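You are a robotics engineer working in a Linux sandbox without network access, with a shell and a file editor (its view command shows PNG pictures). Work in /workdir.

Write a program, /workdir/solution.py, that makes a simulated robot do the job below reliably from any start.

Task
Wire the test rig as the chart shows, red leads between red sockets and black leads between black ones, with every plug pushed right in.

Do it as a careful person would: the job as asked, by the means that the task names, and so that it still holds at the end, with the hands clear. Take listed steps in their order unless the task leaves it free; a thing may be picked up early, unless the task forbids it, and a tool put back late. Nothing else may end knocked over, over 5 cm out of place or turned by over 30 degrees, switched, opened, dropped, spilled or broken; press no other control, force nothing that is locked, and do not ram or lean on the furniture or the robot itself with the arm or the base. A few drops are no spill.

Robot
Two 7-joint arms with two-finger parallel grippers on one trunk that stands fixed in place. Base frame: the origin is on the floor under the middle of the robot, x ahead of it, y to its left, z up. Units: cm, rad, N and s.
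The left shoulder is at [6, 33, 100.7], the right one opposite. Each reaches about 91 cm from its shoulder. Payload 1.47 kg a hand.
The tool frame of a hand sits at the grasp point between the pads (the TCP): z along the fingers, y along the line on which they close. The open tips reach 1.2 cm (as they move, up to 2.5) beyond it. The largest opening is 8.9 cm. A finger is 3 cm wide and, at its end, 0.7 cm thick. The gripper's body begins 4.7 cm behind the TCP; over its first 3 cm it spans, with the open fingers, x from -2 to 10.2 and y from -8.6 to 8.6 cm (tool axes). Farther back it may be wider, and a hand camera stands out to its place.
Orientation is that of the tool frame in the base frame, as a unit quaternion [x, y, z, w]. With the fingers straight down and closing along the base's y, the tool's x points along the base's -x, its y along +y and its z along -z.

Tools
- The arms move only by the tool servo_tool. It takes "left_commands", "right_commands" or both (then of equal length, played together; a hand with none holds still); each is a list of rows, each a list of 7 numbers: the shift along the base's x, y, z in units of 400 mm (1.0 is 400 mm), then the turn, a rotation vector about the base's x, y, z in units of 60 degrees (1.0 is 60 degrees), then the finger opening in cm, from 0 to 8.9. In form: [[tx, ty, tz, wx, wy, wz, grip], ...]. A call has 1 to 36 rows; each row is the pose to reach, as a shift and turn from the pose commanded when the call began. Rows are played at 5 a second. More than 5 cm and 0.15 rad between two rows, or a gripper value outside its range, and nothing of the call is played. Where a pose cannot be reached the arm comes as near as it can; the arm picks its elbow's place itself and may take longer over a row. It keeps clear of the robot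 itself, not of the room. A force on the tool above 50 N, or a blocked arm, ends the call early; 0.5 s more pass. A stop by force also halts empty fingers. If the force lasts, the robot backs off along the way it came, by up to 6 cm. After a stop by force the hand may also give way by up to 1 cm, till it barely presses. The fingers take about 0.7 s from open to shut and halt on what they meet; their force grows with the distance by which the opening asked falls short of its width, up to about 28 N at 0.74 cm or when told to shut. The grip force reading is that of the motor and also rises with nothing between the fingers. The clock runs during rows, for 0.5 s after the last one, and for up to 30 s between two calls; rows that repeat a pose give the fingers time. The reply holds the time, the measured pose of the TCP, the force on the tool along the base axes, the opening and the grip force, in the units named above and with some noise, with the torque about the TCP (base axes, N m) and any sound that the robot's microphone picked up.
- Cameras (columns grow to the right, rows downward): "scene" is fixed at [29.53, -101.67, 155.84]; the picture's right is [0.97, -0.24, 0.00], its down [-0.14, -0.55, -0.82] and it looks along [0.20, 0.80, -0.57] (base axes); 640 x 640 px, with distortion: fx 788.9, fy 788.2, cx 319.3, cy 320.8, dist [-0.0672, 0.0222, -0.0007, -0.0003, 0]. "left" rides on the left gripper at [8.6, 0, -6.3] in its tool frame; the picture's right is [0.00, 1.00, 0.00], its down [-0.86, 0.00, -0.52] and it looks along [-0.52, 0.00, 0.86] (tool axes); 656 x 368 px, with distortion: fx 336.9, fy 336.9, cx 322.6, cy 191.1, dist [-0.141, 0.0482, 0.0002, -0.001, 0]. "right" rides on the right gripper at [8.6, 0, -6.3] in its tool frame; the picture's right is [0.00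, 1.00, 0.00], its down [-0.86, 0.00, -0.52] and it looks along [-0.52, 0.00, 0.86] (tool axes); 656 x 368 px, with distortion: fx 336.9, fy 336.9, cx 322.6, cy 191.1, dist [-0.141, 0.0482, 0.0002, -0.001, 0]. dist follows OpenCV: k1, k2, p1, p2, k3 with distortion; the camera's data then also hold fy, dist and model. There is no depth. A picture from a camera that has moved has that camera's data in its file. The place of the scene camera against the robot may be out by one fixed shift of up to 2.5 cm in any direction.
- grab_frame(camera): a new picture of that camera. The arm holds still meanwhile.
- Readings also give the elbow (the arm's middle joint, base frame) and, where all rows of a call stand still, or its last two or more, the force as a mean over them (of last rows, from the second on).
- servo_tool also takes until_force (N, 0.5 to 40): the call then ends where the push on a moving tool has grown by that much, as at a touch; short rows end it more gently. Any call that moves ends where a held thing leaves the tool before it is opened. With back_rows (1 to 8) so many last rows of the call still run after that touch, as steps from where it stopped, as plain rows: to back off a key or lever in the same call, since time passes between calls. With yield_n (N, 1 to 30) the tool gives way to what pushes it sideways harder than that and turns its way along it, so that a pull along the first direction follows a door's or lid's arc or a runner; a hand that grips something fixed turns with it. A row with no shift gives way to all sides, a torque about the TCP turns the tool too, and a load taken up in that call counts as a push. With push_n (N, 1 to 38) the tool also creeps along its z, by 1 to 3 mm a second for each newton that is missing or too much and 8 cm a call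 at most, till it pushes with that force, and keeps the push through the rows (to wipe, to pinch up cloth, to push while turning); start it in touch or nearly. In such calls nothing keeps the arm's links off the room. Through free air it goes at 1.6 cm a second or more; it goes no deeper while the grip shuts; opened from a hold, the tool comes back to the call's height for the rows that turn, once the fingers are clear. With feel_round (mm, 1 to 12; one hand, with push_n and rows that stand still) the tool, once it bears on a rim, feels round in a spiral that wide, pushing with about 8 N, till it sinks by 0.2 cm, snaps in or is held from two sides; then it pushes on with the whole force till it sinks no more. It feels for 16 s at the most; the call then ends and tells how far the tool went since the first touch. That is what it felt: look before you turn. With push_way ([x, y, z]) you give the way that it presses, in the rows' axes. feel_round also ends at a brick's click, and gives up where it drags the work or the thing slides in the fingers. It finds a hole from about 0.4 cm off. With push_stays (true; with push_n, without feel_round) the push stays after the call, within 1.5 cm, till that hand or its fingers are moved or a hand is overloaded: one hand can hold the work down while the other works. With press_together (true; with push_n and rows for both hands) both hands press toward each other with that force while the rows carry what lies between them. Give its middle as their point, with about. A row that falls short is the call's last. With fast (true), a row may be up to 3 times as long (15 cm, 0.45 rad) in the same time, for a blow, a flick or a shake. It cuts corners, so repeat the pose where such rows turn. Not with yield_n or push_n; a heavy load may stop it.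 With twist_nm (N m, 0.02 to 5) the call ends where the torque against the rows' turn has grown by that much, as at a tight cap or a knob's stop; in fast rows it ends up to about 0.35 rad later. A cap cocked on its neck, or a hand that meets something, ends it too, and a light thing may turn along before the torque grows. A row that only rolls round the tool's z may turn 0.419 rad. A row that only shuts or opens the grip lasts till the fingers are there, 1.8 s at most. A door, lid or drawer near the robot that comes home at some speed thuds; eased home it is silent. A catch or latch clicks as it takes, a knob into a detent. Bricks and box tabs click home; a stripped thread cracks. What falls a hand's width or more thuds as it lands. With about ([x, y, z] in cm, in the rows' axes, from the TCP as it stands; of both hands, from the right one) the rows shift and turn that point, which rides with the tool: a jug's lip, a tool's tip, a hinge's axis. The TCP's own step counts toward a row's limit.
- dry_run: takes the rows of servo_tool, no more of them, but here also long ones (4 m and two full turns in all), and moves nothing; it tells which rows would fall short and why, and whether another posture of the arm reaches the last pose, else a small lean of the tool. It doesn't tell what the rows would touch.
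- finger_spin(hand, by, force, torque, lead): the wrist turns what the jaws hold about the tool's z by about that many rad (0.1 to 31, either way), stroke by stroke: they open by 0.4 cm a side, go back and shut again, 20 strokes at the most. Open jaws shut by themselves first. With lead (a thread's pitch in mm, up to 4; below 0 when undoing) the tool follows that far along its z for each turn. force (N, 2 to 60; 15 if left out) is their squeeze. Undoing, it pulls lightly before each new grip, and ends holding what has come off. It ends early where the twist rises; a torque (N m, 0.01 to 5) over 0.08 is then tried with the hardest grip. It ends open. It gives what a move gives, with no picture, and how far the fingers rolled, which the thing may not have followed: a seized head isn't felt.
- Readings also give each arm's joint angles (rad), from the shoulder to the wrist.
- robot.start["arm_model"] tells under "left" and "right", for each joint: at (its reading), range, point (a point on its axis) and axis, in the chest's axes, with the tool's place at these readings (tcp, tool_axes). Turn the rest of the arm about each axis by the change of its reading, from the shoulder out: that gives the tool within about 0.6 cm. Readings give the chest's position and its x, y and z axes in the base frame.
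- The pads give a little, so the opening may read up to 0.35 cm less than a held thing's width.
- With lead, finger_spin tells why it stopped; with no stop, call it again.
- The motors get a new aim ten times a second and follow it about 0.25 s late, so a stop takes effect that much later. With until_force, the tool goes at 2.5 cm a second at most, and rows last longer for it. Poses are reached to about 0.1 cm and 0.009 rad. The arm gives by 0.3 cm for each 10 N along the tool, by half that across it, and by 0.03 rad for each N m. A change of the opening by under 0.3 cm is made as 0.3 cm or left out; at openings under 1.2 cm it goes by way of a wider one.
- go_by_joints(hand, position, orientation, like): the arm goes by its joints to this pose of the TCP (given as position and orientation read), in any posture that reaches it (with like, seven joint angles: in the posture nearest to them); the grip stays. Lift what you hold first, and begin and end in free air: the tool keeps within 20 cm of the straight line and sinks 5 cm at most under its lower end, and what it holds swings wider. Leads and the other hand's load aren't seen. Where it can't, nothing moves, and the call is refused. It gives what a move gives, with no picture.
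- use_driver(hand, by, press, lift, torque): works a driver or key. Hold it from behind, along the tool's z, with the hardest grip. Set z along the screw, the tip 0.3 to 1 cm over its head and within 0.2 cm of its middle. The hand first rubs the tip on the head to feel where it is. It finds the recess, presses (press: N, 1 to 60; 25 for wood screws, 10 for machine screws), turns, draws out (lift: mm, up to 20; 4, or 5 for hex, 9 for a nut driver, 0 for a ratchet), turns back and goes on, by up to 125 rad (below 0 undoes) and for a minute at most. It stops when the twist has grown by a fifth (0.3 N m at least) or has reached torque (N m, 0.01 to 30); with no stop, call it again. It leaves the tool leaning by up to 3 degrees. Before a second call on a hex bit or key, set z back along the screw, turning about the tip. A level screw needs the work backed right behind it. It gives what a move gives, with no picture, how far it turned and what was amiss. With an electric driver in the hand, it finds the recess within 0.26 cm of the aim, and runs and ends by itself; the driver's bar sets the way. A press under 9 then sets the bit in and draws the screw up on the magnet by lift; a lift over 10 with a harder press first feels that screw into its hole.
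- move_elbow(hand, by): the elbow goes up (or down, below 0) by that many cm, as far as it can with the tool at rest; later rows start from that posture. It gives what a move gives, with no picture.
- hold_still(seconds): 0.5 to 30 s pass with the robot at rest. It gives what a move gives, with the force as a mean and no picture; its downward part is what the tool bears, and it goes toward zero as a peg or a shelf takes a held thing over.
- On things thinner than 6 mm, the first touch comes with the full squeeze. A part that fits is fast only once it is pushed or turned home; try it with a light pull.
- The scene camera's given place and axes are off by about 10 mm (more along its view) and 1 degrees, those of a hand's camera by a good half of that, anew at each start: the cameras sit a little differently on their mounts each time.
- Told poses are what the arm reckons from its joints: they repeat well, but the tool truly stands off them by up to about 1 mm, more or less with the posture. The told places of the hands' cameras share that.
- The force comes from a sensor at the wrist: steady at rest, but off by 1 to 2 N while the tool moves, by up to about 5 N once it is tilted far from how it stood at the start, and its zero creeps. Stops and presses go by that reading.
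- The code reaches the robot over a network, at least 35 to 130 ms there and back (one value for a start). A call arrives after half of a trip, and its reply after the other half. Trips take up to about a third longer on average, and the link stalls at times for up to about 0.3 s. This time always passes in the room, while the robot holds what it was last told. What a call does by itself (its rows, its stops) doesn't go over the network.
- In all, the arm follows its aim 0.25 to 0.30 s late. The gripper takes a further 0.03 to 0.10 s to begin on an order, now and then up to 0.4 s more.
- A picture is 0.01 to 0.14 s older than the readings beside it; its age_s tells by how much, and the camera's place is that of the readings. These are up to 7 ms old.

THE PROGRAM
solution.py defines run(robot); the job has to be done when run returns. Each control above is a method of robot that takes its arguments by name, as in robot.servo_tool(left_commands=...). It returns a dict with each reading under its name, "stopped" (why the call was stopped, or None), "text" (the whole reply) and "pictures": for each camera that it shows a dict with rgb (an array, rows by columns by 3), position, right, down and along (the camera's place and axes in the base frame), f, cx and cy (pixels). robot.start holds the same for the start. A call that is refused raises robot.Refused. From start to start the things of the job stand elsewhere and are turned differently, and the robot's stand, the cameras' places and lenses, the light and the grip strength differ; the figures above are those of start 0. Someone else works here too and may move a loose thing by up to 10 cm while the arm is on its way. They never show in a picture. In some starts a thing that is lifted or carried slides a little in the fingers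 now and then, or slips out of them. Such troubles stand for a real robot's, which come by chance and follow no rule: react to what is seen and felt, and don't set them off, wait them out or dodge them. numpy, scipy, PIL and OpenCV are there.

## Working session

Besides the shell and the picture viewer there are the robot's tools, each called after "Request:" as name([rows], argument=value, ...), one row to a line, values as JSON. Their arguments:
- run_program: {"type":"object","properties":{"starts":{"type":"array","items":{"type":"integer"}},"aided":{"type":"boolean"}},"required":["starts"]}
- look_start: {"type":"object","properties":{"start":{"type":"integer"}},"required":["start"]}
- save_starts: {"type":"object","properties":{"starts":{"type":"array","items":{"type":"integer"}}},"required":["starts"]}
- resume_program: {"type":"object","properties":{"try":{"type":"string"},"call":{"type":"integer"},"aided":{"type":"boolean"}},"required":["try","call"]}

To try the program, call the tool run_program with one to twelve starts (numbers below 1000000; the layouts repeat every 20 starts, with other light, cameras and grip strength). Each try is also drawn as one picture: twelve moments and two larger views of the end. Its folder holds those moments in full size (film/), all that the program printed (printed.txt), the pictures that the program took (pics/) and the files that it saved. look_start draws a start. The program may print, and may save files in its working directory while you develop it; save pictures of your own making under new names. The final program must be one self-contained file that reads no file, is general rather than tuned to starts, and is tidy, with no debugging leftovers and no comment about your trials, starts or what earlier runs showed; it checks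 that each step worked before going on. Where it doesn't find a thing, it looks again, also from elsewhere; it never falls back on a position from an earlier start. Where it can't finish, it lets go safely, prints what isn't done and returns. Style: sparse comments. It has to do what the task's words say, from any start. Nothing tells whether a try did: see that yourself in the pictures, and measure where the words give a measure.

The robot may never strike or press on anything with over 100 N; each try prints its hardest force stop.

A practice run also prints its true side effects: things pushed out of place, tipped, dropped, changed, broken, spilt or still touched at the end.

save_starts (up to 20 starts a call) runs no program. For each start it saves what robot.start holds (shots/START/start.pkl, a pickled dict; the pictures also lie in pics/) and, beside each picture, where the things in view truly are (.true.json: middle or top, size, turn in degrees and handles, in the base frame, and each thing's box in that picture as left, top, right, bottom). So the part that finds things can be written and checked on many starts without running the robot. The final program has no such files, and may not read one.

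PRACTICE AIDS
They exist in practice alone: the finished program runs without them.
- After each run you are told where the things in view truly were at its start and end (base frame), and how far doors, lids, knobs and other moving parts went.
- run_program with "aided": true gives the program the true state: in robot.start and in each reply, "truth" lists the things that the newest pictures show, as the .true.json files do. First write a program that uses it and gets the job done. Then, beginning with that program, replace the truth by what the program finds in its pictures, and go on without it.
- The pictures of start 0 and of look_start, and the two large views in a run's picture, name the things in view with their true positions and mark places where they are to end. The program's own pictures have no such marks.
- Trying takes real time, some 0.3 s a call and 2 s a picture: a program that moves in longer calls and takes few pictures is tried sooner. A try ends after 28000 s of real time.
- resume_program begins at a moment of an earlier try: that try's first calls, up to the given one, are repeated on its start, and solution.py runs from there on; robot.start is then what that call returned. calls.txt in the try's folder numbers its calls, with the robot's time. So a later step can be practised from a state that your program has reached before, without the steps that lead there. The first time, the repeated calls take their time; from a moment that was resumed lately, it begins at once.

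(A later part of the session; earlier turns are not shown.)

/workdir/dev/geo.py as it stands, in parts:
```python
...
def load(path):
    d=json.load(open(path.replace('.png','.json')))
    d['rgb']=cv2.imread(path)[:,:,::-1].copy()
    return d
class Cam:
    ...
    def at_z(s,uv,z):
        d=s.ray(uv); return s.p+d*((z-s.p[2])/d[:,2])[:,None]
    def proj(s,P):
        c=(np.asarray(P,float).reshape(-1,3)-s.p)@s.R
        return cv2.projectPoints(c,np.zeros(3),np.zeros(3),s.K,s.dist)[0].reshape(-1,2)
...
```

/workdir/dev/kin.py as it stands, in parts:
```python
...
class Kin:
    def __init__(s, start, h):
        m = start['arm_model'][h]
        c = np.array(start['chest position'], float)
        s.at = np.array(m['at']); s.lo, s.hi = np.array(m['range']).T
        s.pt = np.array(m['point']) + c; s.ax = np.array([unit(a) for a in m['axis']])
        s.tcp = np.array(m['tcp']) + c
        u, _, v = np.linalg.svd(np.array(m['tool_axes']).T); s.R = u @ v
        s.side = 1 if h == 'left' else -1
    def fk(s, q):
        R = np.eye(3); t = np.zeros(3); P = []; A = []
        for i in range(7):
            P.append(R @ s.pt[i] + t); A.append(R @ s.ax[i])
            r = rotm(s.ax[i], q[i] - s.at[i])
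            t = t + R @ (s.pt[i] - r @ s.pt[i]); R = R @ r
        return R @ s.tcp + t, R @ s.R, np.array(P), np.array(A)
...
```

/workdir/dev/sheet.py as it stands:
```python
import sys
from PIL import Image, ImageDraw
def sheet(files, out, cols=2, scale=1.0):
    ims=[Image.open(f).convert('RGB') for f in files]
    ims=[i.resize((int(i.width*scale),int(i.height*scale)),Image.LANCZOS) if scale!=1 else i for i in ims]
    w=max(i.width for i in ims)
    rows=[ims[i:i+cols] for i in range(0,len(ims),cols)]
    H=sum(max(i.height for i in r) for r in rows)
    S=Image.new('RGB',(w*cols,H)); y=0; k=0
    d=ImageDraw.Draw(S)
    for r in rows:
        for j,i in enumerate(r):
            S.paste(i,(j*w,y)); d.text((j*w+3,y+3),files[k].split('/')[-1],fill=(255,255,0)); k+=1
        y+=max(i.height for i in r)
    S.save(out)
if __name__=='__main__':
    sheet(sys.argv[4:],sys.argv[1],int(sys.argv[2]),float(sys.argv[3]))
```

```bash
cd /workdir; cut -c1-220 runs/003_start2/printed.txt | head -48; P=runs/003_start2/pics; ls $P/*.png | xargs -n1 basename | tr '\n' ' '; python3 dev/sheet.py v/a.png 2 1 $(ls $P/*_right.png | tail -9) $(ls $P/*_left.png | tail -1);  python3 dev/sheet.py v/b.png 2 1 $(ls $P/*_left.png | tail -6|head -4) $(ls $P/*_scene.png | tail -2)
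```

```text
# 1 go_by_joints real 2.0 t 3.7 pics [] stopped None
   want [ 0.19 -0.43 -0.36  2.29  0.36  1.17 -0.23] 3.111733322937824e-05 got [0.19, -0.433, -0.361, 2.288, 0.361, 1.166, -0.23] [45.01, 32.01, 105.03] [-1.4, 36.31, 129.4]
# 2 grab_frame real 1.0 t None pics ['left'] stopped None
# 3 go_by_joints real 2.4 t 8.9 pics [] stopped None
   want [-0.17  0.13 -0.13  1.94  0.02  1.08  1.25] 1.866723551871622e-05 got [-0.061, 0.131, -0.255, 1.937, 0.037, 1.08, 1.239] [53.99, -48.06, 95.03] [14.7, -34.89, 129.1]
# 4 grab_frame real 1.0 t None pics ['right'] stopped None
# 5 servo_tool real 1.3 t 11.1 pics [] stopped None
    right [49.96, -43.93, 78.02] [0.1, 0.0, 0.1] 8.88 0.1 [-0.14, 0.271, -0.101, 2.311, 0.049, 0.56, 1.29]
# 6 servo_tool real 1.8 t 14.8 pics [] stopped stopped in row 16 (right hand): the force on the tool changed by as much as was asked; the commanded pose now lies on the row's line, as far along as the tool got
    right [50.03, -43.94, 75.22] [-0.2, -0.3, 0.5] 8.88 0.2 [-0.143, 0.346, -0.096, 2.307, 0.066, 0.489, 1.278]
# 7 servo_tool real 0.8 t 15.6 pics [] stopped None
    right [49.95, -44.1, 77.99] [0.0, -0.2, -0.5] 8.88 0.1 [-0.136, 0.272, -0.108, 2.311, 0.052, 0.559, 1.285]
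# 8 servo_tool real 0.7 t 16.7 pics [] stopped None
    right [50.03, -44.0, 78.01] [-0.2, 0.0, -0.2] 5.01 0.0 [-0.14, 0.274, -0.103, 2.304, 0.063, 0.567, 1.281]
# 9 servo_tool real 1.4 t 19.4 pics [] stopped stopped in row 11 (right hand): the force on the tool changed by as much as was asked; the commanded pose now lies on the row's line, as far along as the tool got
    right [50.05, -43.97, 76.29] [-0.1, 0.0, 0.2] 5.01 0.0 [-0.141, 0.319, -0.099, 2.306, 0.075, 0.522, 1.272]
# 10 servo_tool real 0.5 t 20.2 pics [] stopped None
    right [50.0, -43.96, 78.02] [0.3, 0.0, -0.4] 5.01 0.1 [-0.129, 0.274, -0.113, 2.306, 0.051, 0.565, 1.295]
# 11 servo_tool real 0.9 t 21.4 pics [] stopped None
    right [49.98, -44.06, 78.0] [-0.1, 0.0, -0.1] 3.0 0.2 [-0.131, 0.274, -0.112, 2.306, 0.051, 0.565, 1.285]
# 12 servo_tool real 1.1 t 23.9 pics [] stopped stopped in row 10 (right hand): the force on the tool changed by as much as was asked; the commanded pose now lies on the row's line, as far along as the tool got
    right [50.05, -44.0, 76.48] [-0.4, -0.2, 0.5] 3.0 0.1 [-0.133, 0.314, -0.106, 2.306, 0.061, 0.527, 1.278]
# 13 servo_tool real 0.4 t 24.6 pics [] stopped None
    right [49.94, -43.96, 77.96] [-0.3, 0.2, -0.4] 3.0 0.1 [-0.126, 0.271, -0.115, 2.316, 0.052, 0.552, 1.295]
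# 14 servo_tool real 0.6 t 25.8 pics [] stopped None
    right [49.99, -44.05, 78.05] [0.1, -0.1, -0.1] 2.2 0.1 [-0.134, 0.274, -0.11, 2.306, 0.066, 0.565, 1.278]
# 15 servo_tool real 1.8 t 28.2 pics [] stopped stopped in row 10 (right hand): the force on the tool changed by as much as was asked; the commanded pose now lies on the row's line, as far along as the tool got
    right [50.0, -44.03, 76.52] [0.1, 0.0, 0.4] 2.2 0.2 [-0.138, 0.312, -0.105, 2.306, 0.077, 0.527, 1.264]
# 16 servo_tool real 0.4 t 29.0 pics [] stopped None
    right [49.96, -43.95, 77.98] [-0.1, 0.0, -0.3] 2.2 0.0 [-0.122, 0.274, -0.119, 2.307, 0.054, 0.565, 1.293]
# 17 servo_tool real 0.5 t 30.2 pics [] stopped None
    right [50.05, -44.1, 78.02] [-0.2, 0.0, -0.2] 1.27 0.2 [-0.126, 0.278, -0.117, 2.302, 0.054, 0.567, 1.281]
# 18 servo_tool real 1.5 t 32.7 pics [] stopped stopped in row 10 (right hand): the force on the tool changed by as much as was asked; the commanded pose now lies on the row's line, as far along as the tool got
    right [50.05, -43.99, 76.54] [-0.2, 0.0, 0.5] 1.27 0.1 [-0.127, 0.314, -0.113, 2.304, 0.065, 0.529, 1.276]
# 19 servo_tool real 0.8 t 33.5 pics [] stopped None
    right [49.93, -44.05, 78.0] [0.2, 0.1, 0.0] 1.27 0.1 [-0.129, 0.271, -0.115, 2.316, 0.07, 0.552, 1.276]
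# 20 servo_tool real 0.8 t 34.6 pics [] stopped None
    right [49.98, -43.97, 77.96] [0.3, -0.1, -0.1] 0.0 23.0 [-0.12, 0.276, -0.12, 2.304, 0.056, 0.567, 1.292]
# 21 servo_tool real 2.0 t 37.2 pics [] stopped stopped in row 10 (right hand): the force on the tool changed by as much as was asked; the commanded pose now lies on the row's line, as far along as the tool got
    right [50.07, -43.98, 76.44] [-0.1, 0.1, 0.1] 0.0 22.8 [-0.126, 0.316, -0.113, 2.306, 0.066, 0.525, 1.274]
# 22 servo_tool real 0.7 t 38.1 pics [] stopped None
    right [49.92, -44.03, 77.99] [0.1, -0.1, -0.2] 0.0 22.3 [-0.119, 0.271, -0.124, 2.314, 0.056, 0.553, 1.29]
# 23 servo_tool real 1.2 t 39.7 pics [] stopped None
    right [50.03, -44.0, 92.01] [-0.2, -0.1, -0.2] 3.0 0.1 [-0.106, 0.002, -0.141, 2.182, 0.009, 0.96, 1.316]
# 24 servo_tool real 2.3 t 44.1 pics [] stopped None
    right [54.42, 12.27, 88.99] [0.0, -0.2, 0.0] 3.0 0.0 [0.461, 0.562, 0.255, 1.621, 0.309, 0.726, 2.042]
# 25 grab_frame real 1.0 t None pics ['right'] stopped None
# 26 servo_tool real 0.6 t 45.3 pics [] stopped None
000_left.png 000_right.png 000_scene.png 002_left.png 005_right.png 032_right.png 034_right.png 035_left.png 037_right.png 039_right.png 040_left.png 043_right.png 044_left.png 046_right.png 047_left.png 048_scene.png 051_right.png 052_left.png 053_scene.png 055_right.png 056_left.png 057_scene.png 059_right.png 060_left.png 061_scene.png 
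```

View /workdir/v/a.png

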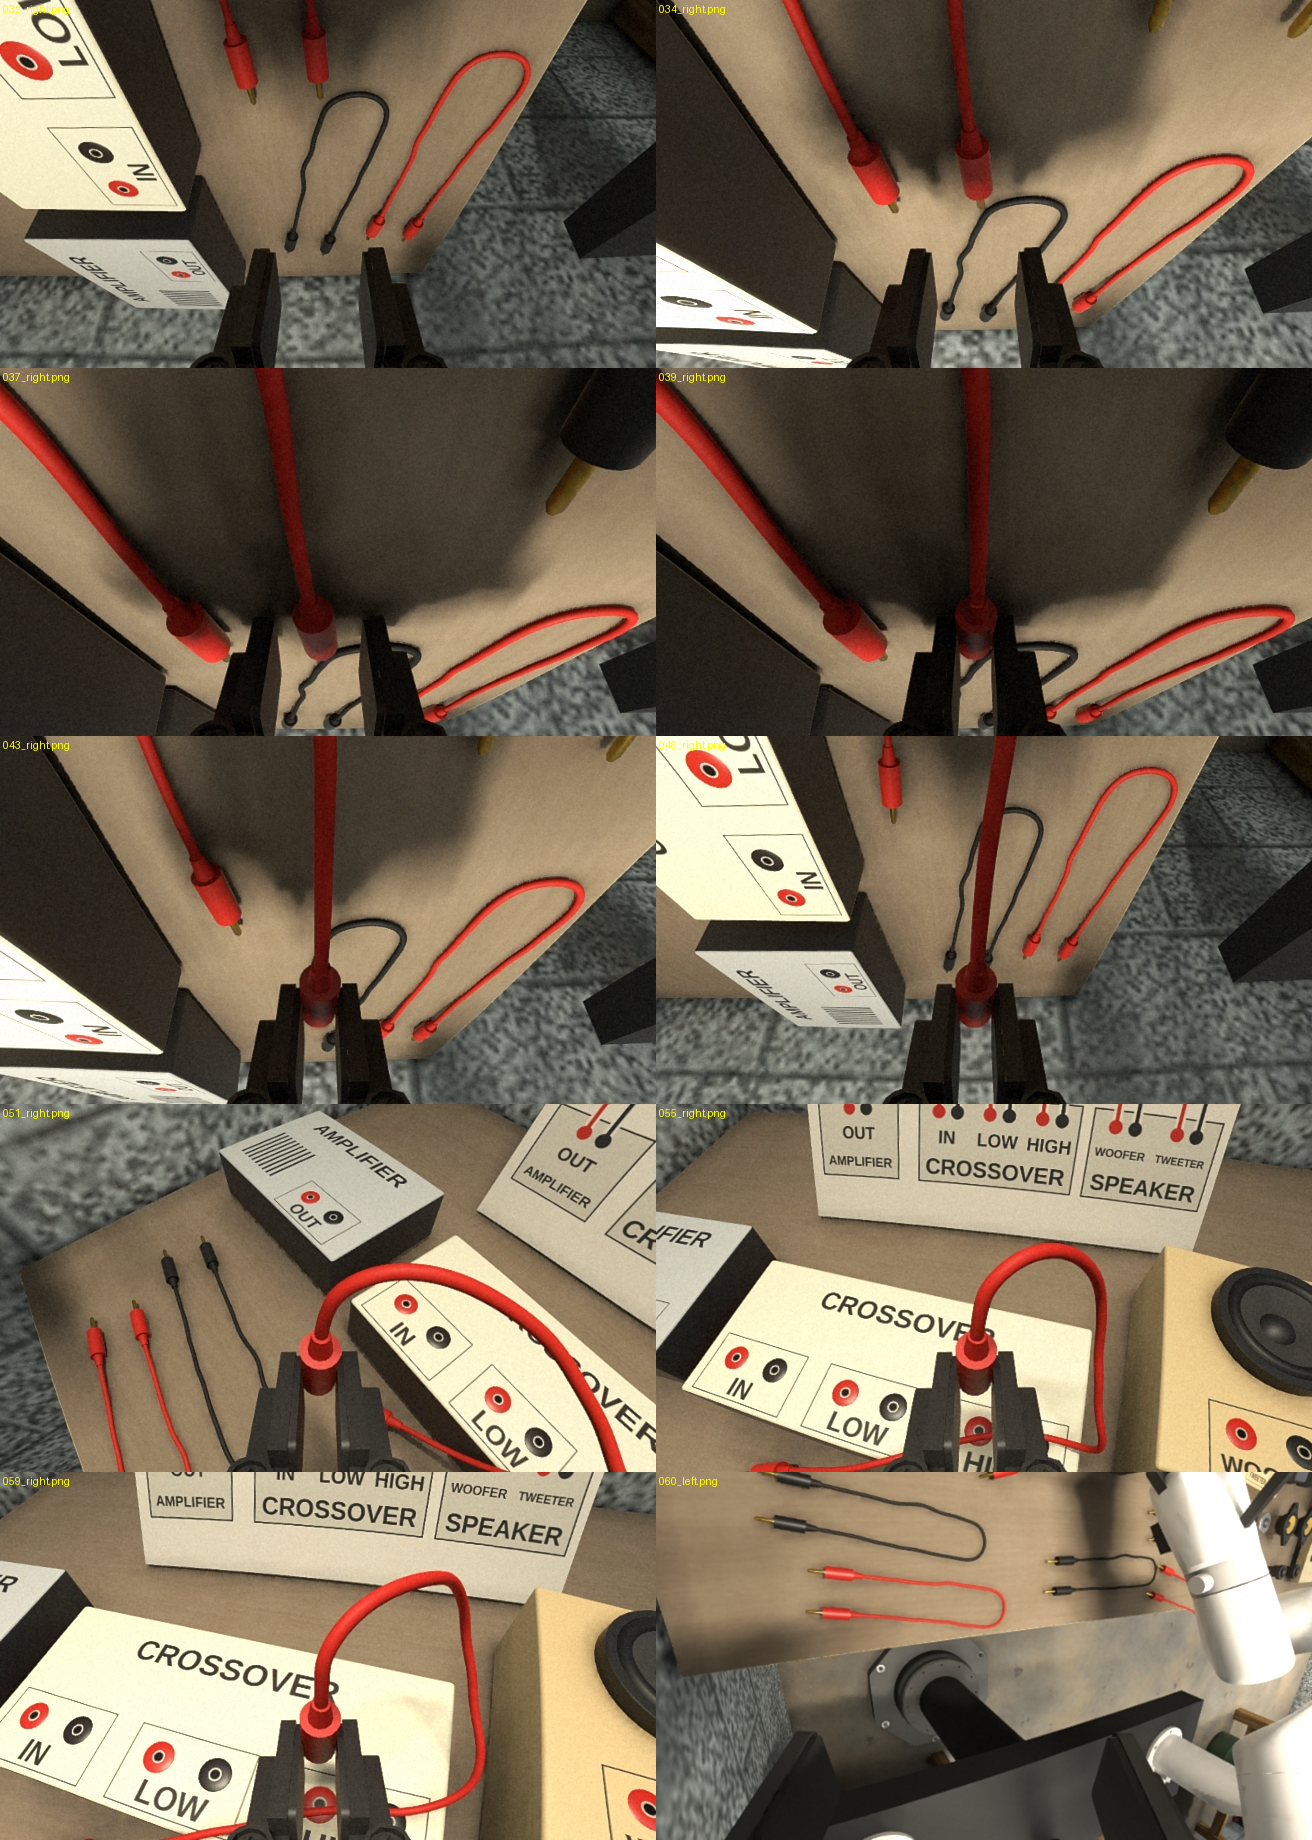

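View /workdir/v/b.png

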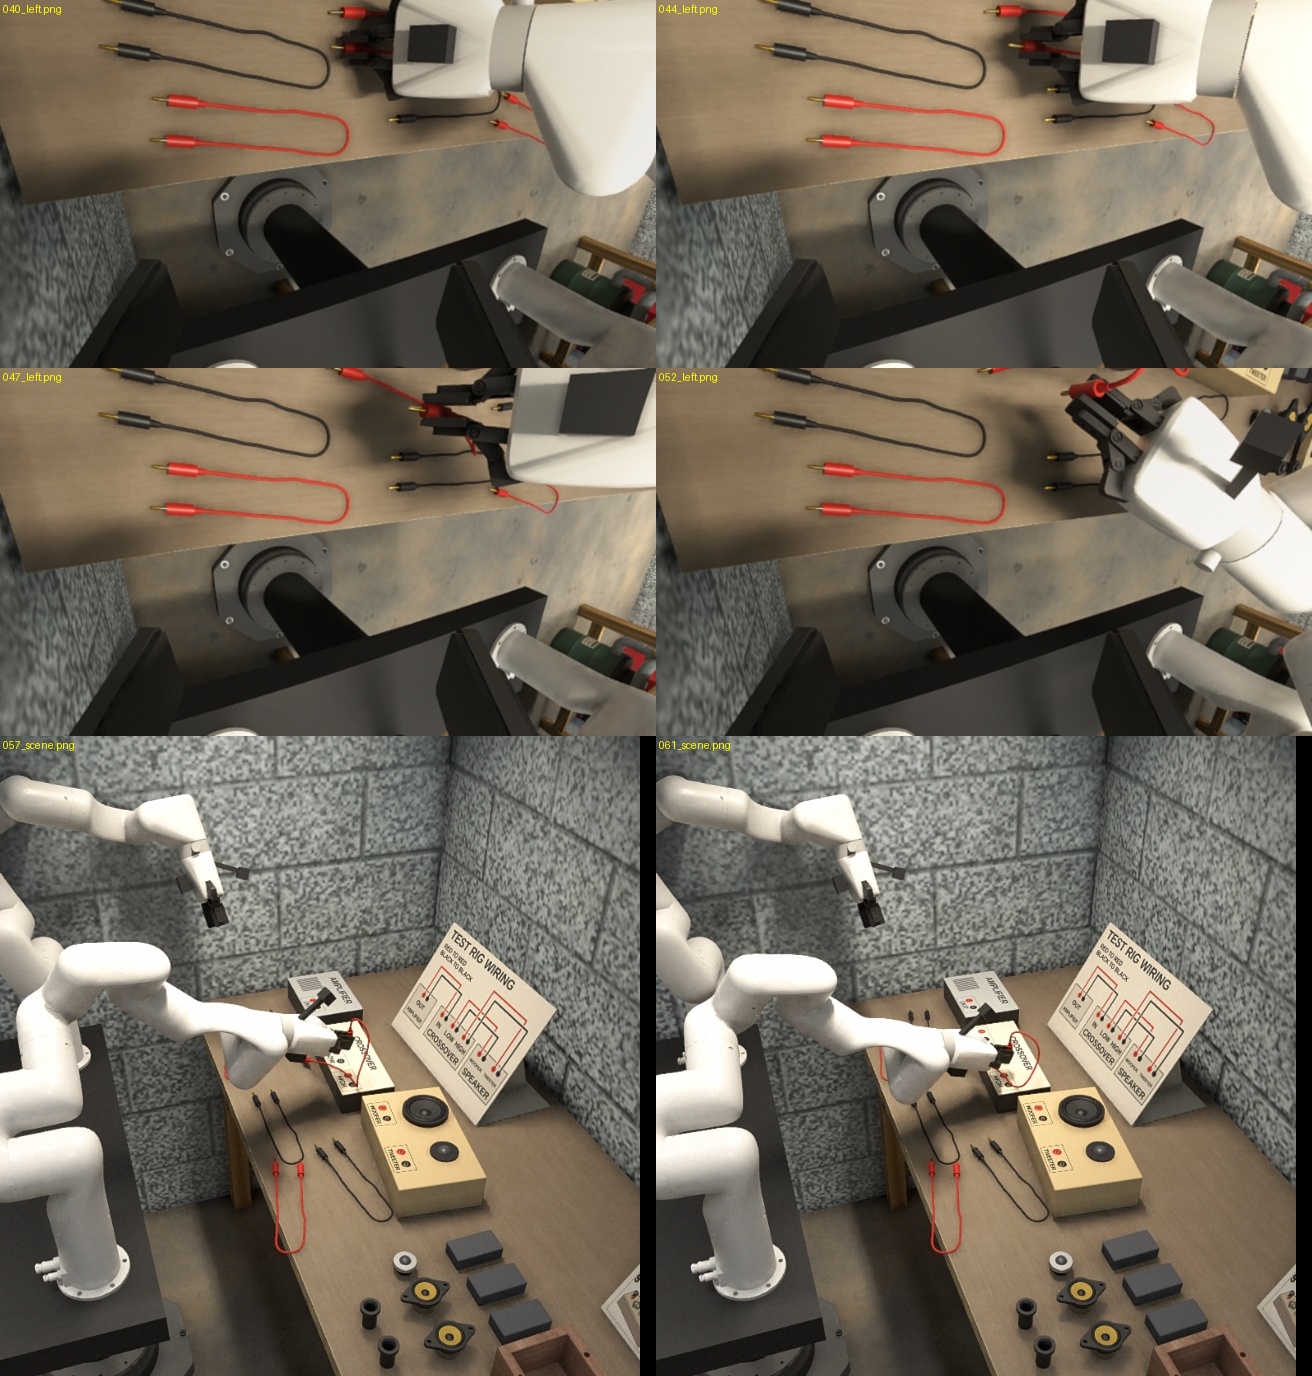

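```bash
cd /workdir; cat > /tmp/a.py <<'EOF'
exec(open('dev/base.py').read()); exec(open('dev/kin.py').read())
import pickle,re
np.set_printoptions(precision=2,suppress=True,linewidth=200)
st=pickle.load(open('shots/2/start.pkl','rb'))
k=Kin(st,'left')
p,R,P,A=k.fk(np.array([-1.822, 0.12, 1.894, 2.142, -0.157, 1.054, -2.998])); print(p,P,A)
k=Kin(st,'right')
Q=[np.array(eval(l[l.rindex('['):])) for l in open('runs/003_start2/printed.txt') if l.startswith('    right')]
def sim(q,p1,R1,W=np.ones(7)):
    p0,R0,_,_=k.fk(q); w=Rot.from_matrix(R1@R0.T).as_rotvec(); q=q.copy()
    for f in np.linspace(0,1,60):
        pt=p0+(p1-p0)*f; Rt=Rot.from_rotvec(w*f).as_matrix()@R0
        for it in range(2):
            p,R,P,A=k.fk(q)
            J=np.r_[np.cross(A,p-P).T/100,A.T]
            e=np.r_[(pt-p)/100,Rot.from_matrix(Rt@R.T).as_rotvec()]
            q+=W*(J.T@np.linalg.solve((J*W)@J.T+1e-6*np.eye(6),e))
    return q
for a,b in zip(Q[:-1],Q[1:]):
    if np.abs(a-b).max()>0.1:
        p,R,P,_=k.fk(b); s=sim(a,p,R); print(a,b,s,P[3],k.fk(s)[2][3])
EOF
python3 /tmp/a.py
```

```text
[50.92 31.78 94.58] [[  6.    33.01 100.71]
 [  6.    33.01 100.71]
 [  5.13  36.41 129.8 ]
 [ 10.37  36.04 130.  ]
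 [ 43.62  32.36 119.35]
 [ 43.62  32.36 119.35]
 [ 51.05  31.43 109.55]] [[ 0.    0.   -1.  ]
 [-0.97 -0.25  0.  ]
 [ 0.03 -0.12 -0.99]
 [ 0.07  0.99 -0.11]
 [-0.85  0.12  0.5 ]
 [ 0.15  0.99  0.02]
 [ 0.01 -0.02  1.  ]]
[-0.12  0.27 -0.12  2.31  0.06  0.55  1.29] [-0.11  0.   -0.14  2.18  0.01  0.96  1.32] [-0.11  0.   -0.14  2.18  0.01  0.96  1.32] [ 11.14 -34.28 130.  ] [ 11.14 -34.28 130.  ]
[-0.11  0.   -0.14  2.18  0.01  0.96  1.32] [0.46 0.56 0.26 1.62 0.31 0.73 2.04] [0.45 0.56 0.27 1.62 0.3  0.72 2.05] [ 23.24 -22.95 122.8 ] [ 23.32 -23.05 122.78]
[0.46 0.56 0.26 1.62 0.31 0.73 2.04] [0.47 0.69 0.26 1.67 0.34 0.55 1.97] [0.46 0.69 0.27 1.67 0.33 0.54 1.98] [ 25.51 -21.66 120.13] [ 25.56 -21.73 120.11]
[0.46 0.77 0.27 1.67 0.35 0.48 1.93] [0.48 0.67 0.25 1.66 0.34 0.58 1.98] [0.47 0.67 0.25 1.66 0.33 0.58 1.98] [ 25.11 -21.65 120.51] [ 25.15 -21.72 120.5 ]
[0.48 0.67 0.25 1.66 0.34 0.58 1.98] [0.45 0.53 0.26 1.62 0.3  0.75 2.06] [0.48 0.53 0.23 1.61 0.32 0.75 2.05] [ 22.66 -23.34 123.41] [ 22.46 -23.09 123.44]
[0.45 0.53 0.26 1.62 0.3  0.75 2.06] [ 1.39  0.94 -1.03  2.02 -0.6  -1.01  1.02] [ 1.39  0.94 -1.03  2.02 -0.6  -1.01  1.01] [ 15.    -8.92 115.72] [ 15.04  -8.98 115.79]
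[ 1.39  0.94 -1.03  2.02 -0.6  -1.01  1.02] [ 1.56  1.   -1.19  2.19 -0.17 -0.56  1.11] [ 1.56  1.   -1.18  2.19 -0.16 -0.56  1.1 ] [ 11.09  -7.3  114.84] [ 11.12  -7.34 114.91]
[ 1.56  1.   -1.19  2.19 -0.17 -0.56  1.11] [ 1.5   1.11 -1.12  2.13 -0.1  -0.6   1.13] [ 1.5   1.12 -1.13  2.13 -0.11 -0.6   1.15] [ 12.73  -6.11 111.57] [ 12.67  -6.04 111.44]
```

```bash
cd /workdir; cat > /tmp/a.py <<'EOF'
import sys; sys.path.insert(0,'dev')
from geo import *
import pickle
c=Cam(load('shots/1/pics/000_scene.png')); print('pole',c.at_z((345,618),74),'lbase',c.at_z((178,492),74),'rbase',c.at_z((553,560),74),'stand',c.at_z([(118,422),(630,512)],74))
c=Cam(load('shots/13/pics/000_scene.png')); print('pole',c.at_z((157,547),74),c.at_z((365,565),74))
outs=[]
for s in (16,19,7):
    st=pickle.load(open(f'shots/{s}/start.pkl','rb'))
    c=Cam(st['pictures']['scene']); p=np.array(st['right_position'])
    xs=np.arange(-16,12,0.06); zs=np.arange(28,-5,-0.06)
    X,Z=np.meshgrid(xs,zs)
    uv=c.proj(p+np.c_[X.ravel(),0*X.ravel(),Z.ravel()]).astype(np.float32)
    im=cv2.remap(c.rgb,uv[:,0].reshape(X.shape),uv[:,1].reshape(X.shape),cv2.INTER_CUBIC)
    for x in range(-15,12,5): cv2.line(im,(int((x+16)/.06),0),(int((x+16)/.06),999),(255,255,0) if x else (0,255,0))
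    for z in range(0,28,5): cv2.line(im,(0,int((28-z)/.06)),(999,int((28-z)/.06)),(255,255,0) if z else (0,255,0))
    print(c.p-p); outs.append(im)
cv2.imwrite('v/a.png',np.hstack(outs)[:,:,::-1])
EOF
python3 /tmp/a.py
```

```text
pole [[-7.31925515 -0.55832125 74.        ]] lbase [[ 7.93076419 31.71361959 74.        ]] rbase [[  7.77611291 -34.50857872  74.        ]] stand [[ 17.89558056  45.18310733  74.        ]
 [ 17.96064734 -47.43553739  74.        ]]
pole [[-11.44352959   2.19495983  74.        ]] [[  4.81842773 -30.80620788  74.        ]]
[-33.52 -64.01   8.06]
[-20.91 -60.98  38.21]
[-14.74 -57.51  38.72]
```

View /workdir/v/a.png

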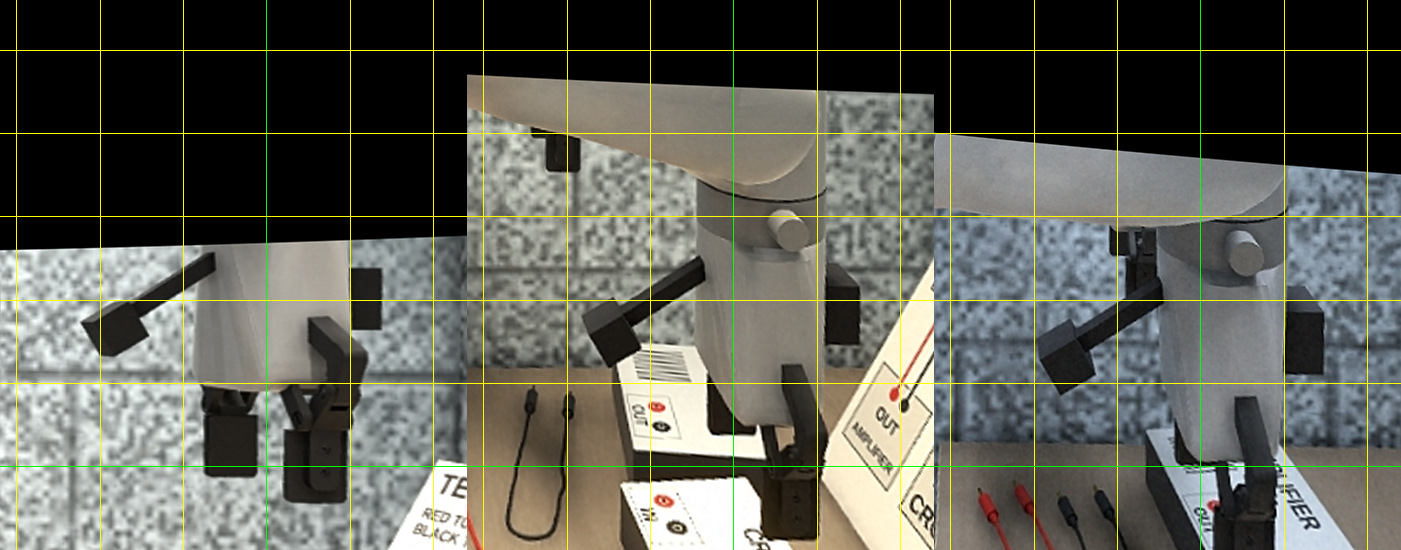

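```bash
cd /workdir; mkdir -p src; cat > src/10_geometry.py <<'EOF'
import itertools

import cv2
import numpy as np
from scipy import ndimage
from scipy.optimize import least_squares
from scipy.spatial import cKDTree
from scipy.spatial.transform import Rotation

HANDS = ("left", "right")
COLOURS = ("red", "black")
PORTS = ("OUT", "IN", "LOW", "HIGH", "WOOFER", "TWEETER")
CHART = (("OUT", "IN"), ("LOW", "WOOFER"), ("HIGH", "TWEETER"))

BARREL_R, BARREL_L, PIN_L, SLEEVE_L = 0.65, 2.7, 1.6, 1.2
SOCKET_R, PAIR_GAP = 0.9, 3.4
FINGER_TIP, FINGER_HALF = 2.52, 1.5

UP = np.array([0.0, 0.0, 1.0])


# ---------------------------------------------------------------- geometry

def norm(v):
    return np.linalg.norm(v, axis=-1)


def unit(v):
    v = np.asarray(v, float)
    return v / np.maximum(norm(v), 1e-9)[..., None]


def heading(yaw):
    return np.array([np.cos(yaw), np.sin(yaw), 0.0])


def turn(rotvec):
    return Rotation.from_rotvec(rotvec).as_matrix()


def turn_between(R0, R1):
    return Rotation.from_matrix(R1 @ np.swapaxes(R0, -1, -2)).as_rotvec()


def frame(z, x):
    z = unit(z)
    x = unit(x - z * np.dot(x, z))
    return np.column_stack([x, np.cross(z, x), z])


def across(axis):
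    """Two unit vectors square to each axis."""
    helper = np.where(np.abs(axis[..., 2:]) < 0.9, UP, np.array([1.0, 0.0, 0.0]))
    u = unit(np.cross(axis, helper))
    return u, np.cross(axis, u)


def box_distance(points, low, high):
    d = np.maximum(np.asarray(low) - points, points - np.asarray(high))
    return norm(np.maximum(d, 0)) + np.minimum(d.max(-1), 0)


def segment_distance(points, a, b):
    t = np.clip((points - a) @ (b - a) / max(np.dot(b - a, b - a), 1e-9), 0, 1)
    return norm(points - a - t[..., None] * (b - a))


def interpolate(poses, step=3.0, turn_step=0.1, pivot=np.zeros(3)):
    """Poses along a chain of (position, rotation); the tool point `pivot` goes straight."""
    out = []
    for (p0, R0), (p1, R1) in zip(poses[:-1], poses[1:]):
        a, b, w = p0 + R0 @ pivot, p1 + R1 @ pivot, turn_between(R0, R1)
        n = int(max(1, np.ceil(norm(b - a) / step), np.ceil(norm(w) / turn_step)))
        f = np.arange(1, n + 1)[:, None] / n
        for point, R in zip(a + f * (b - a), turn(f * w) @ R0):
            out.append((point - R @ pivot, R))
    return out


EOF
cat > src/20_kinematics.py <<'EOF'
# ---------------------------------------------------------------- arm model

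HAND_BALLS = np.array(
    [[0, 0, -15, 4.6], [0, 2, -11, 3.6], [0, -2, -11, 3.6], [0, 0, -7, 2.6],
     [0, 3.4, -7, 2.6], [0, -3.4, -7, 2.6], [-4.2, 1, -9.3, 2.0], [-4.2, -1, -9.3, 2.0],
     [-4.2, 0, -11.3, 2.2], [8.6, 0, -6.3, 1.9], [6.2, 0, -9, 1.0],
     [0, 3.6, -3.8, 1.5], [0, -3.6, -3.8, 1.5], [0, 2.4, -2.2, 1.5], [0, -2.4, -2.2, 1.5]]
    + [[x, y, z, 0.4] for x in (-1.1, 1.1) for y in (-1.6, 1.6) for z in (-0.8, 0.7, 2.1)], float)
ARM_RADII = np.array([6.5, 6.5, 5.5, 5.5, 5.5, 5.0, 5.0, 5.0, 4.8, 4.4, 4.4, 4.4, 4.4, 4.4])
BALL_RADII = np.r_[ARM_RADII, HAND_BALLS[:, 3]]


class Kinematics:
    def __init__(self, model, chest):
        self.at = np.array(model["at"])
        self.low, self.high = np.array(model["range"]).T
        self.points = np.array(model["point"]) + chest
        self.axes = unit(model["axis"])
        self.tcp = np.array(model["tcp"]) + chest
        self.tool = frame(np.array(model["tool_axes"][2]), np.array(model["tool_axes"][0]))
        self.skew = np.array([np.cross(np.eye(3), a) for a in self.axes])
        self.shoulder = self.points[0]
        self.sense = np.sign(self.axes[0, 2])

    def forward(self, Q):
        Q = np.atleast_2d(Q) - self.at
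        R, t = np.tile(np.eye(3), (len(Q), 1, 1)), np.zeros((len(Q), 3))
        points, axes = np.empty((len(Q), 7, 3)), np.empty((len(Q), 7, 3))
        for i, K in enumerate(self.skew):
            points[:, i], axes[:, i] = R @ self.points[i] + t, R @ self.axes[i]
            angle = Q[:, i, None, None]
            R = R @ (np.eye(3) + np.sin(angle) * K + (1 - np.cos(angle)) * (K @ K))
            t = points[:, i] - R @ self.points[i]
        return R @ self.tcp + t, R @ self.tool, points, axes

    def step(self, Q, p, R, damping=1e-5):
        """The least joint motion toward a pose, as the controller makes it, and the pose error."""
        p0, R0, points, axes = self.forward(Q)
        J = np.concatenate([np.cross(axes, p0[:, None] - points) / 50, axes], 2)
        error = np.c_[(p - p0) / 50, turn_between(R0, R)]
        normal = np.swapaxes(J, 1, 2) @ J + damping * np.eye(6)
        return (J @ np.linalg.solve(normal, error[..., None]))[..., 0], norm(error)

    def solve(self, seeds, p, R, margin=0.2):
        """Postures that reach the pose, one from each seed, and which of them succeeded."""
        Q = np.array(seeds, float)
        for i in range(45):
            dq, error = self.step(Q, p, R, 1e-2 if i < 12 else 1e-4)
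            dq *= np.minimum(1, 0.4 / np.maximum(np.abs(dq).max(1), 1e-9))[:, None]
            Q = np.clip(Q + dq, self.low + margin, self.high - margin)
        return Q, error < 1e-3

    def follow(self, Q, positions, rotations):
        """Joint paths for tool paths, indexed by step and then by candidate."""
        path, ok = [], np.ones(len(Q), bool)
        for p, R in zip(positions, rotations):
            before = Q
            for _ in range(3):
                dq, error = self.step(Q, p, R)
                Q = Q + np.clip(dq, -0.3, 0.3)
            ok &= (error < 5e-3) & (np.abs(Q - before).max(1) < 0.4)
            path.append(Q)
        return np.array(path), ok

    def margin(self, Q):
        """Room to the joint limits and to a stretched elbow."""
        return np.minimum(np.minimum(Q - self.low, self.high - Q).min(-1), Q[..., 3] - 0.6)

    def seeds(self, p):
        yaw = np.arctan2(p[1] - self.shoulder[1], p[0] - self.shoulder[0])
        wrists = [(0, 0.8, 0), (0, 0.8, 2), (0, 0.8, -2), (0, -0.8, 0), (2, 1, -2), (-2, 1, 2)]
        mirror = np.array([self.sense, 1, self.sense, 1, self.sense, 1, self.sense])
        return mirror * np.array([[yaw + swing, lean, -0.8 * swing, 2.0, *wrist] for wrist in wrists
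                                  for swing, lean in ((0, 0.3), (0.7, 0.7), (-0.7, 0.7), (1.3, 0.5), (-1.3, 0.5))])

    def balls(self, Q):
        """Centres of the spheres (BALL_RADII) that wrap the arm and the hand."""
        p, R, points, axes = self.forward(Q)
        upper, elbow, wrist = points[:, 2], points[:, 3], points[:, 4]
        fore, neck = axes[:, 4] * self.sense, p - 24.7 * R[:, :, 2]
        arm = [0.5 * (upper + self.shoulder), 0.8 * upper + 0.2 * self.shoulder,
               elbow + 7.5 * axes[:, 3], elbow - 3 * axes[:, 3],
               wrist - 28 * fore + 5 * axes[:, 3], wrist - 26 * fore, wrist - 20 * fore, wrist - 14 * fore,
               wrist - 7 * fore, wrist, wrist + 4 * axes[:, 5], wrist - 4 * axes[:, 5],
               neck, neck + 5 * R[:, :, 2]]
        hand = p[:, None] + HAND_BALLS[:, :3] @ np.swapaxes(R, 1, 2)
        return np.concatenate([np.stack(arm, 1), hand], 1)


EOF
cat > src/30_camera.py <<'EOF'
# ---------------------------------------------------------------- pictures

class View:
    """One picture. `mount` is the camera's correction (shift, turn), shared by all its pictures."""

    def __init__(self, picture, mount, hand=None):
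        self.rgb = np.ascontiguousarray(picture["rgb"])
        self.told_p = np.array(picture["position"], float)
        self.told_R = frame(np.array(picture["along"], float), np.array(picture["right"], float))
        self.focal = np.array([picture["f"], picture.get("fy", picture["f"])], float)
        self.centre = np.array([picture["cx"], picture["cy"]], float)
        self.dist = np.array(picture.get("dist", np.zeros(5)), float)
        self.mount, self.hand = mount, hand
        self.place(mount)

    def place(self, mount):
        self.p = self.told_p + self.told_R @ mount[:3]
        self.R = self.told_R @ turn(mount[3:])

    def project(self, points):
        """Pixels and depths; points out of the lens's field land far outside the picture."""
        c = (points - self.p) @ self.R
        depth = np.maximum(c[..., 2], 1e-3)
        x, y = c[..., 0] / depth, c[..., 1] / depth
        r2 = x * x + y * y
        k1, k2, p1, p2, k3 = self.dist
        gain = 1 + r2 * (k1 + r2 * (k2 + r2 * k3))
        uv = np.stack([x * gain + 2 * p1 * x * y + p2 * (r2 + 2 * x * x),
                       y * gain + p1 * (r2 + 2 * y * y) + 2 * p2 * x * y], -1) * self.focal + self.centre
        return np.where((r2 < 2.5)[..., None], uv, -999.0), depth

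    def rays(self, uv):
        K = np.array([[self.focal[0], 0, self.centre[0]], [0, self.focal[1], self.centre[1]], [0, 0, 1]])
        xy = cv2.undistortPointsIter(np.asarray(uv, float).reshape(-1, 1, 2), K, self.dist, None, None,
                                     (cv2.TERM_CRITERIA_COUNT, 20, 0)).reshape(-1, 2)
        return unit(np.c_[xy, np.ones(len(xy))] @ self.R.T)

    def at_height(self, uv, z):
        rays = self.rays(uv)
        return self.p + rays * ((z - self.p[2]) / rays[:, 2:])

    def inside(self, uv, border=2):
        h, w = self.rgb.shape[:2]
        return (uv > border).all(-1) & (uv[..., 0] < w - 1 - border) & (uv[..., 1] < h - 1 - border)

    def sample(self, image, points):
        return lookup(image, self.project(points)[0])


def lookup(image, uv):
    """Bilinear samples of an image; zero outside it."""
    flat = uv.reshape(-1, 2).astype(np.float32)
    width = 1024
    padded = np.zeros((-(-max(len(flat), 1) // width) * width, 2), np.float32)
    padded[:len(flat)] = flat
    out = cv2.remap(image, padded.reshape(-1, width, 2), None, cv2.INTER_LINEAR)
    return out.reshape((-1,) + image.shape[2:])[:len(flat)].reshape(uv.shape[:-1] + image.shape[2:])


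def level_grid(x0, x1, y0, y1, z, cell):
    x, y = np.meshgrid(np.arange(x0, x1, cell), np.arange(y0, y1, cell), indexing="ij")
    return np.stack([x, y, np.full(x.shape, float(z))], -1)


def triangulate(origins, rays):
    M = np.eye(3) - rays[:, :, None] * rays[:, None, :]
    return np.linalg.solve(M.sum(0) + 1e-9 * np.eye(3), (M @ origins[..., None]).sum(0)[:, 0])


def redness(rgb):
    return (rgb[..., 0] - np.maximum(rgb[..., 1], rgb[..., 2])) / (rgb[..., 0] + rgb[..., 1] + 12)


EOF
cat > src/40_sockets.py <<'EOF'
# ---------------------------------------------------------------- sockets

def fit_disc(view, guess, least=0.6):
    """The pixel at the middle of a socket's disc near `guess`, from its rim; None if unclear."""
    angles = np.linspace(0, 2 * np.pi, 48, endpoint=False)
    spokes = np.c_[np.cos(angles), np.sin(angles), 0 * angles]
    radii = np.arange(0.5, 1.42, 0.02)
    green = np.ascontiguousarray(view.rgb[..., 1]).astype(np.float32)
    centre = np.array(guess, float)
    for _ in range(3):
        uv = view.project(centre + spokes[:, None] * radii[:, None])[0]
        profile = lookup(green, uv)
        slope = ndimage.gaussian_filter1d(profile, 3, axis=1, order=1, mode="nearest")
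        peak = slope.argmax(1)
        weight = np.maximum(slope - 0.5 * slope.max(1, keepdims=True), 0)
        weight *= np.abs(np.arange(len(radii)) - peak[:, None]) < 8
        rim = (weight * radii).sum(1) / (weight.sum(1) + 1e-6)
        rows = np.arange(len(angles))
        inner, outer = profile[rows, np.maximum(peak - 9, 0)], profile[rows, np.minimum(peak + 9, len(radii) - 1)]
        good = view.inside(uv).all(1) & (outer > 1.35 * inner + 6) & (peak > 2) & (peak < len(radii) - 3)
        if good.mean() < least:
            return None
        xy = spokes[good, :2] * rim[good, None]
        fit = least_squares(lambda c: norm(xy - c[:2]) - c[2], [0, 0, SOCKET_R], loss="cauchy", f_scale=0.02)
        centre[:2] += fit.x[:2]
    if (np.abs(fit.fun) < 0.05).sum() < least * len(angles) or abs(fit.x[2] / SOCKET_R - 1) > 0.22:
        return None
    return view.project(centre)[0]


def find_pairs(view, z):
    """Pixels of (red, black) socket pairs, for box tops near height z."""
    cell = 0.12
    grid = level_grid(view.p[0] - 30, view.p[0] + 50, view.p[1] - 45, view.p[1] + 45, z, cell)
    flat = view.sample(view.rgb, grid).astype(np.float32)
    r = np.hypot(*np.mgrid[-11:12, -11:12]) * cell
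    pattern = np.clip((r - SOCKET_R) / 0.2 + 0.5, 0, 1).astype(np.float32)
    match = np.pad(cv2.matchTemplate(np.ascontiguousarray(flat[..., 1]), pattern, cv2.TM_CCOEFF_NORMED), 11)
    found = {colour: [] for colour in COLOURS}
    for i, j in np.argwhere((match > 0.7) & (match == ndimage.maximum_filter(match, 11))):
        patch = flat[i - 11:i + 12, j - 11:j + 12]
        if patch[..., 1].std() < 6:
            continue
        pixel = fit_disc(view, grid[i, j], 0.75)
        if pixel is not None:
            tint = redness(patch[(r > 0.5) & (r < 0.75)].mean(0)) - redness(patch[r > 1.1].mean(0))
            found["red" if tint > 0.17 else "black"].append((pixel, view.at_height(pixel, z)[0]))
    return [np.array([red[0], black[0]]) for red in found["red"] for black in found["black"]
            if abs(norm(red[1] - black[1]) / PAIR_GAP - 1) < 0.2 and unit(red[1] - black[1])[1] > 0.8]


def match_pairs(views, z):
    """Socket pairs seen in at least two views, as (places, sightings), from left to right."""
    groups = []
    for view in views:
        if not hasattr(view, "pairs"):
            view.pairs = find_pairs(view, z)
        for pixels in view.pairs:
            middle = view.at_height(pixels, z).mean(0)
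            group = next((g for g in groups if norm(g[0] - middle) < 4.2), None)
            if group is None:
                groups.append((middle, [(view, pixels)]))
            else:
                group[1].append((view, pixels))
    pairs = []
    for _, seen in groups:
        origins = np.array([view.p for view, _ in seen])
        if norm(origins - origins[0]).max() > 6:
            rays = np.array([view.rays(pixels) for view, pixels in seen])
            places = np.array([triangulate(origins, rays[:, k]) for k in range(2)])
            if abs(places[:, 2].mean() - z) < 5 and abs(norm((places[0] - places[1])[:2]) - PAIR_GAP) < 0.45:
                pairs.append((places, seen))
    return sorted(pairs, key=lambda pair: -pair[0][0, 1])


def adjust(sockets, sightings, mounts):
    """Refine the sockets' places and the hand cameras' mounts together, in place."""
    keys = list(sockets)
    views = list({id(view): view for view, _, _ in sightings}.values())
    seen = [[(keys.index(key), pixel) for v, key, pixel in sightings if v is view] for view in views]
    seen = [(np.array([k for k, _ in s]), np.array([pixel for _, pixel in s])) for s in seen]
    spread = np.tile([0.4, 0.4, 0.5, 0.01, 0.01, 0.01], 2)
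    known = np.array([sockets[key] for key in keys])

    def residuals(x):
        places = x[12:].reshape(-1, 3)
        out = [x[:12] / spread * 0.03, (places - known).ravel() * 0.01, (places[::2, 2] - places[1::2, 2])]
        for view, (index, pixels) in zip(views, seen):
            view.place(x[:6] if view.hand == "left" else x[6:12])
            uv, depth = view.project(places[index])
            out.append(((uv - pixels) * depth[:, None] / view.focal).ravel())
        return np.concatenate(out)

    fit = least_squares(residuals, np.r_[mounts["left"], mounts["right"], known.ravel()],
                        loss="soft_l1", f_scale=0.08, x_scale="jac", max_nfev=40)
    mounts["left"][:], mounts["right"][:] = fit.x[:6], fit.x[6:12]
    sockets.update(zip(keys, fit.x[12:].reshape(-1, 3)))
    return float(np.sqrt(np.mean(residuals(fit.x)[12 + known.size:] ** 2)))


EOF
cat > /tmp/a.py <<'EOF'
import glob,pickle,time
for f in sorted(glob.glob('src/[1-4]*.py')): exec(open(f).read())
np.set_printoptions(precision=1,suppress=True,linewidth=200)
for s in range(20):
    st=pickle.load(open(f'shots/{s}/start.pkl','rb'))
    t=time.time()
    o=[]
    for h in HANDS:
        v=View(st['pictures'][h],np.zeros(6),h)
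        o+=[v.at_height(p,80.7).mean(0)[:2] for p in find_pairs(v,80.7)]
    print(s,*sorted(o,key=lambda p:-p[1]),round(time.time()-t,1))
EOF
python3 /tmp/a.py
```

```text
0 [68.7 29.6] [67.5 28.3] [70.1 15.9] [71.  -1.7] [ 66.3 -17.6] [ 66.8 -31.4] 3.5
1 [59.4 40. ] [56.2 26. ] [55.8 25.5] [56.5 17. ] [56.1 16.5] [56.7  8.1] [56.4  7.4] [58.3 -7.6] [59.2 -8.7] [ 57. -22.] 0.9
2 [67.2 28.5] [66.6 27.6] [65.1 15.3] [64.9 14.2] [64.6  6.6] [64.1 -2.9] [ 68.3 -17.7] [ 68.1 -19.3] 0.8
3 [62.6 34.1] [63.5 33.4] [58.4 21.5] [59.1 20.2] [59.5 12.9] [60.1 11.4] [60.6  4.3] [61.1  2.7] [ 62.5 -11.6] [ 61.1 -25.7] 1.1
4 [62.7 27.3] [63.3 27.2] [65.6 14.4] [66.5 13.7] [66.   5.7] [67.5 -3.9] [ 68.4 -17.9] [ 67.1 -18.8] [ 68.7 -32.1] 0.8
5 [51.1 33.5] [50.1 21.7] [49.4 20. ] [50.5 13.1] [49.7 11.3] [50.   2.5] [ 49.5 -11.7] [ 50.2 -25.8] 1.2
6 [63.7 28.7] [63.6 27.5] [66.1 15.4] [65.7  5.2] [65.3 -1.9] [65.4 -3.6] [ 65.9 -17.5] 0.6
7 [48.2 27.6] [47.4 27.3] [44.  15.2] [43.3 14.2] [44.1  6.5] [43.4  5.4] [44.1 -2.2] [43.5 -3.3] [ 47.4 -16.7] [ 45.1 -30.4] 1.6
8 [53.5 39.5] [52.2 36.6] [50.7 26.8] [49.6 24.1] [50.6 18. ] [49.5 15.6] [50.5  9.2] [49.5  7. ] [54.  -7.4] [52.8 -7.6] [ 50.1 -21.1] 1.1
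9 [47.9 30.3] [43.4 17. ] [42.7 15.4] [43.3  8.2] [42.6  6.6] [43.2 -0.5] [42.4 -2.1] [ 46.4 -15.4] [ 46.6 -29.1] 1.5
10 [45.4 28.5] [46.  16.3] [45.5 13.1] [46.   7.6] [45.6  4.8] [46.  -1.1] [45.7 -3.6] [ 49.5 -16.8] [ 48.8 -30.3] 1.1
11 [56.8 37.9] [59.2 24.3] [59.8 24. ] [59.  15.3] [59.6 15.3] [59.4  6.6] [58.8  6.2] [59.7 -7.7] [ 57.8 -21.4] 0.9
12 [51.5 27.8] [47.2 16.3] [48.9 15.5] [47.1  7.5] [48.7  6.8] [48.5 -1.8] [ 52.1 -15.6] [ 52.  -29.4] 1.2
13 [44.  28.7] [47.8 16.6] [47.4  8. ] [47.6  7.2] [47.1 -1.7] [ 45.8 -16.5] [ 45.5 -30.8] 0.7
14 [59.1 37.5] [64.7 24.4] [63.6 24.2] [64.6 15.4] [63.4  7.1] [64.5  6.4] [63.6 -5.9] [65.  -9.4] [ 64.5 -19.6] 0.8
15 [59.8 27.4] [57.4 14.6] [58.3 13.9] [57.5  6. ] [58.2  5. ] [57.6 -2.7] [58.2 -3.9] [ 54.9 -17.1] [ 54.9 -31.2] 0.9
16 [59.4 34.6] [60.1 20.4] [61.1 20. ] [60.  11.7] [61.1 11.2] [61.   2.5] [ 61.  -12.2] [ 60.6 -13.9] [ 61.  -26.1] 0.9
17 [57.8 29. ] [54.8 15.9] [55.9 15.4] [54.9  7.2] [55.7  6.5] [55.  -1.5] [55.5 -2.4] [ 55.2 -16.9] [ 56.9 -31. ] 0.8
18 [55.6 39.3] [56.6 25.6] [57.1 24.9] [55.7 16.8] [56.3 16.1] [54.8  8.1] [55.4  7.4] [58.4 -7.1] [57.9 -8.4] [ 58.5 -21. ] 0.8
19 [49. 29.] [46.2 15.7] [46.4 14.3] [46.8  6.9] [46.9  5.5] [47.4 -1.9] [47.4 -3.3] [ 48.9 -16.7] [ 49.2 -30.9] 1.2
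```

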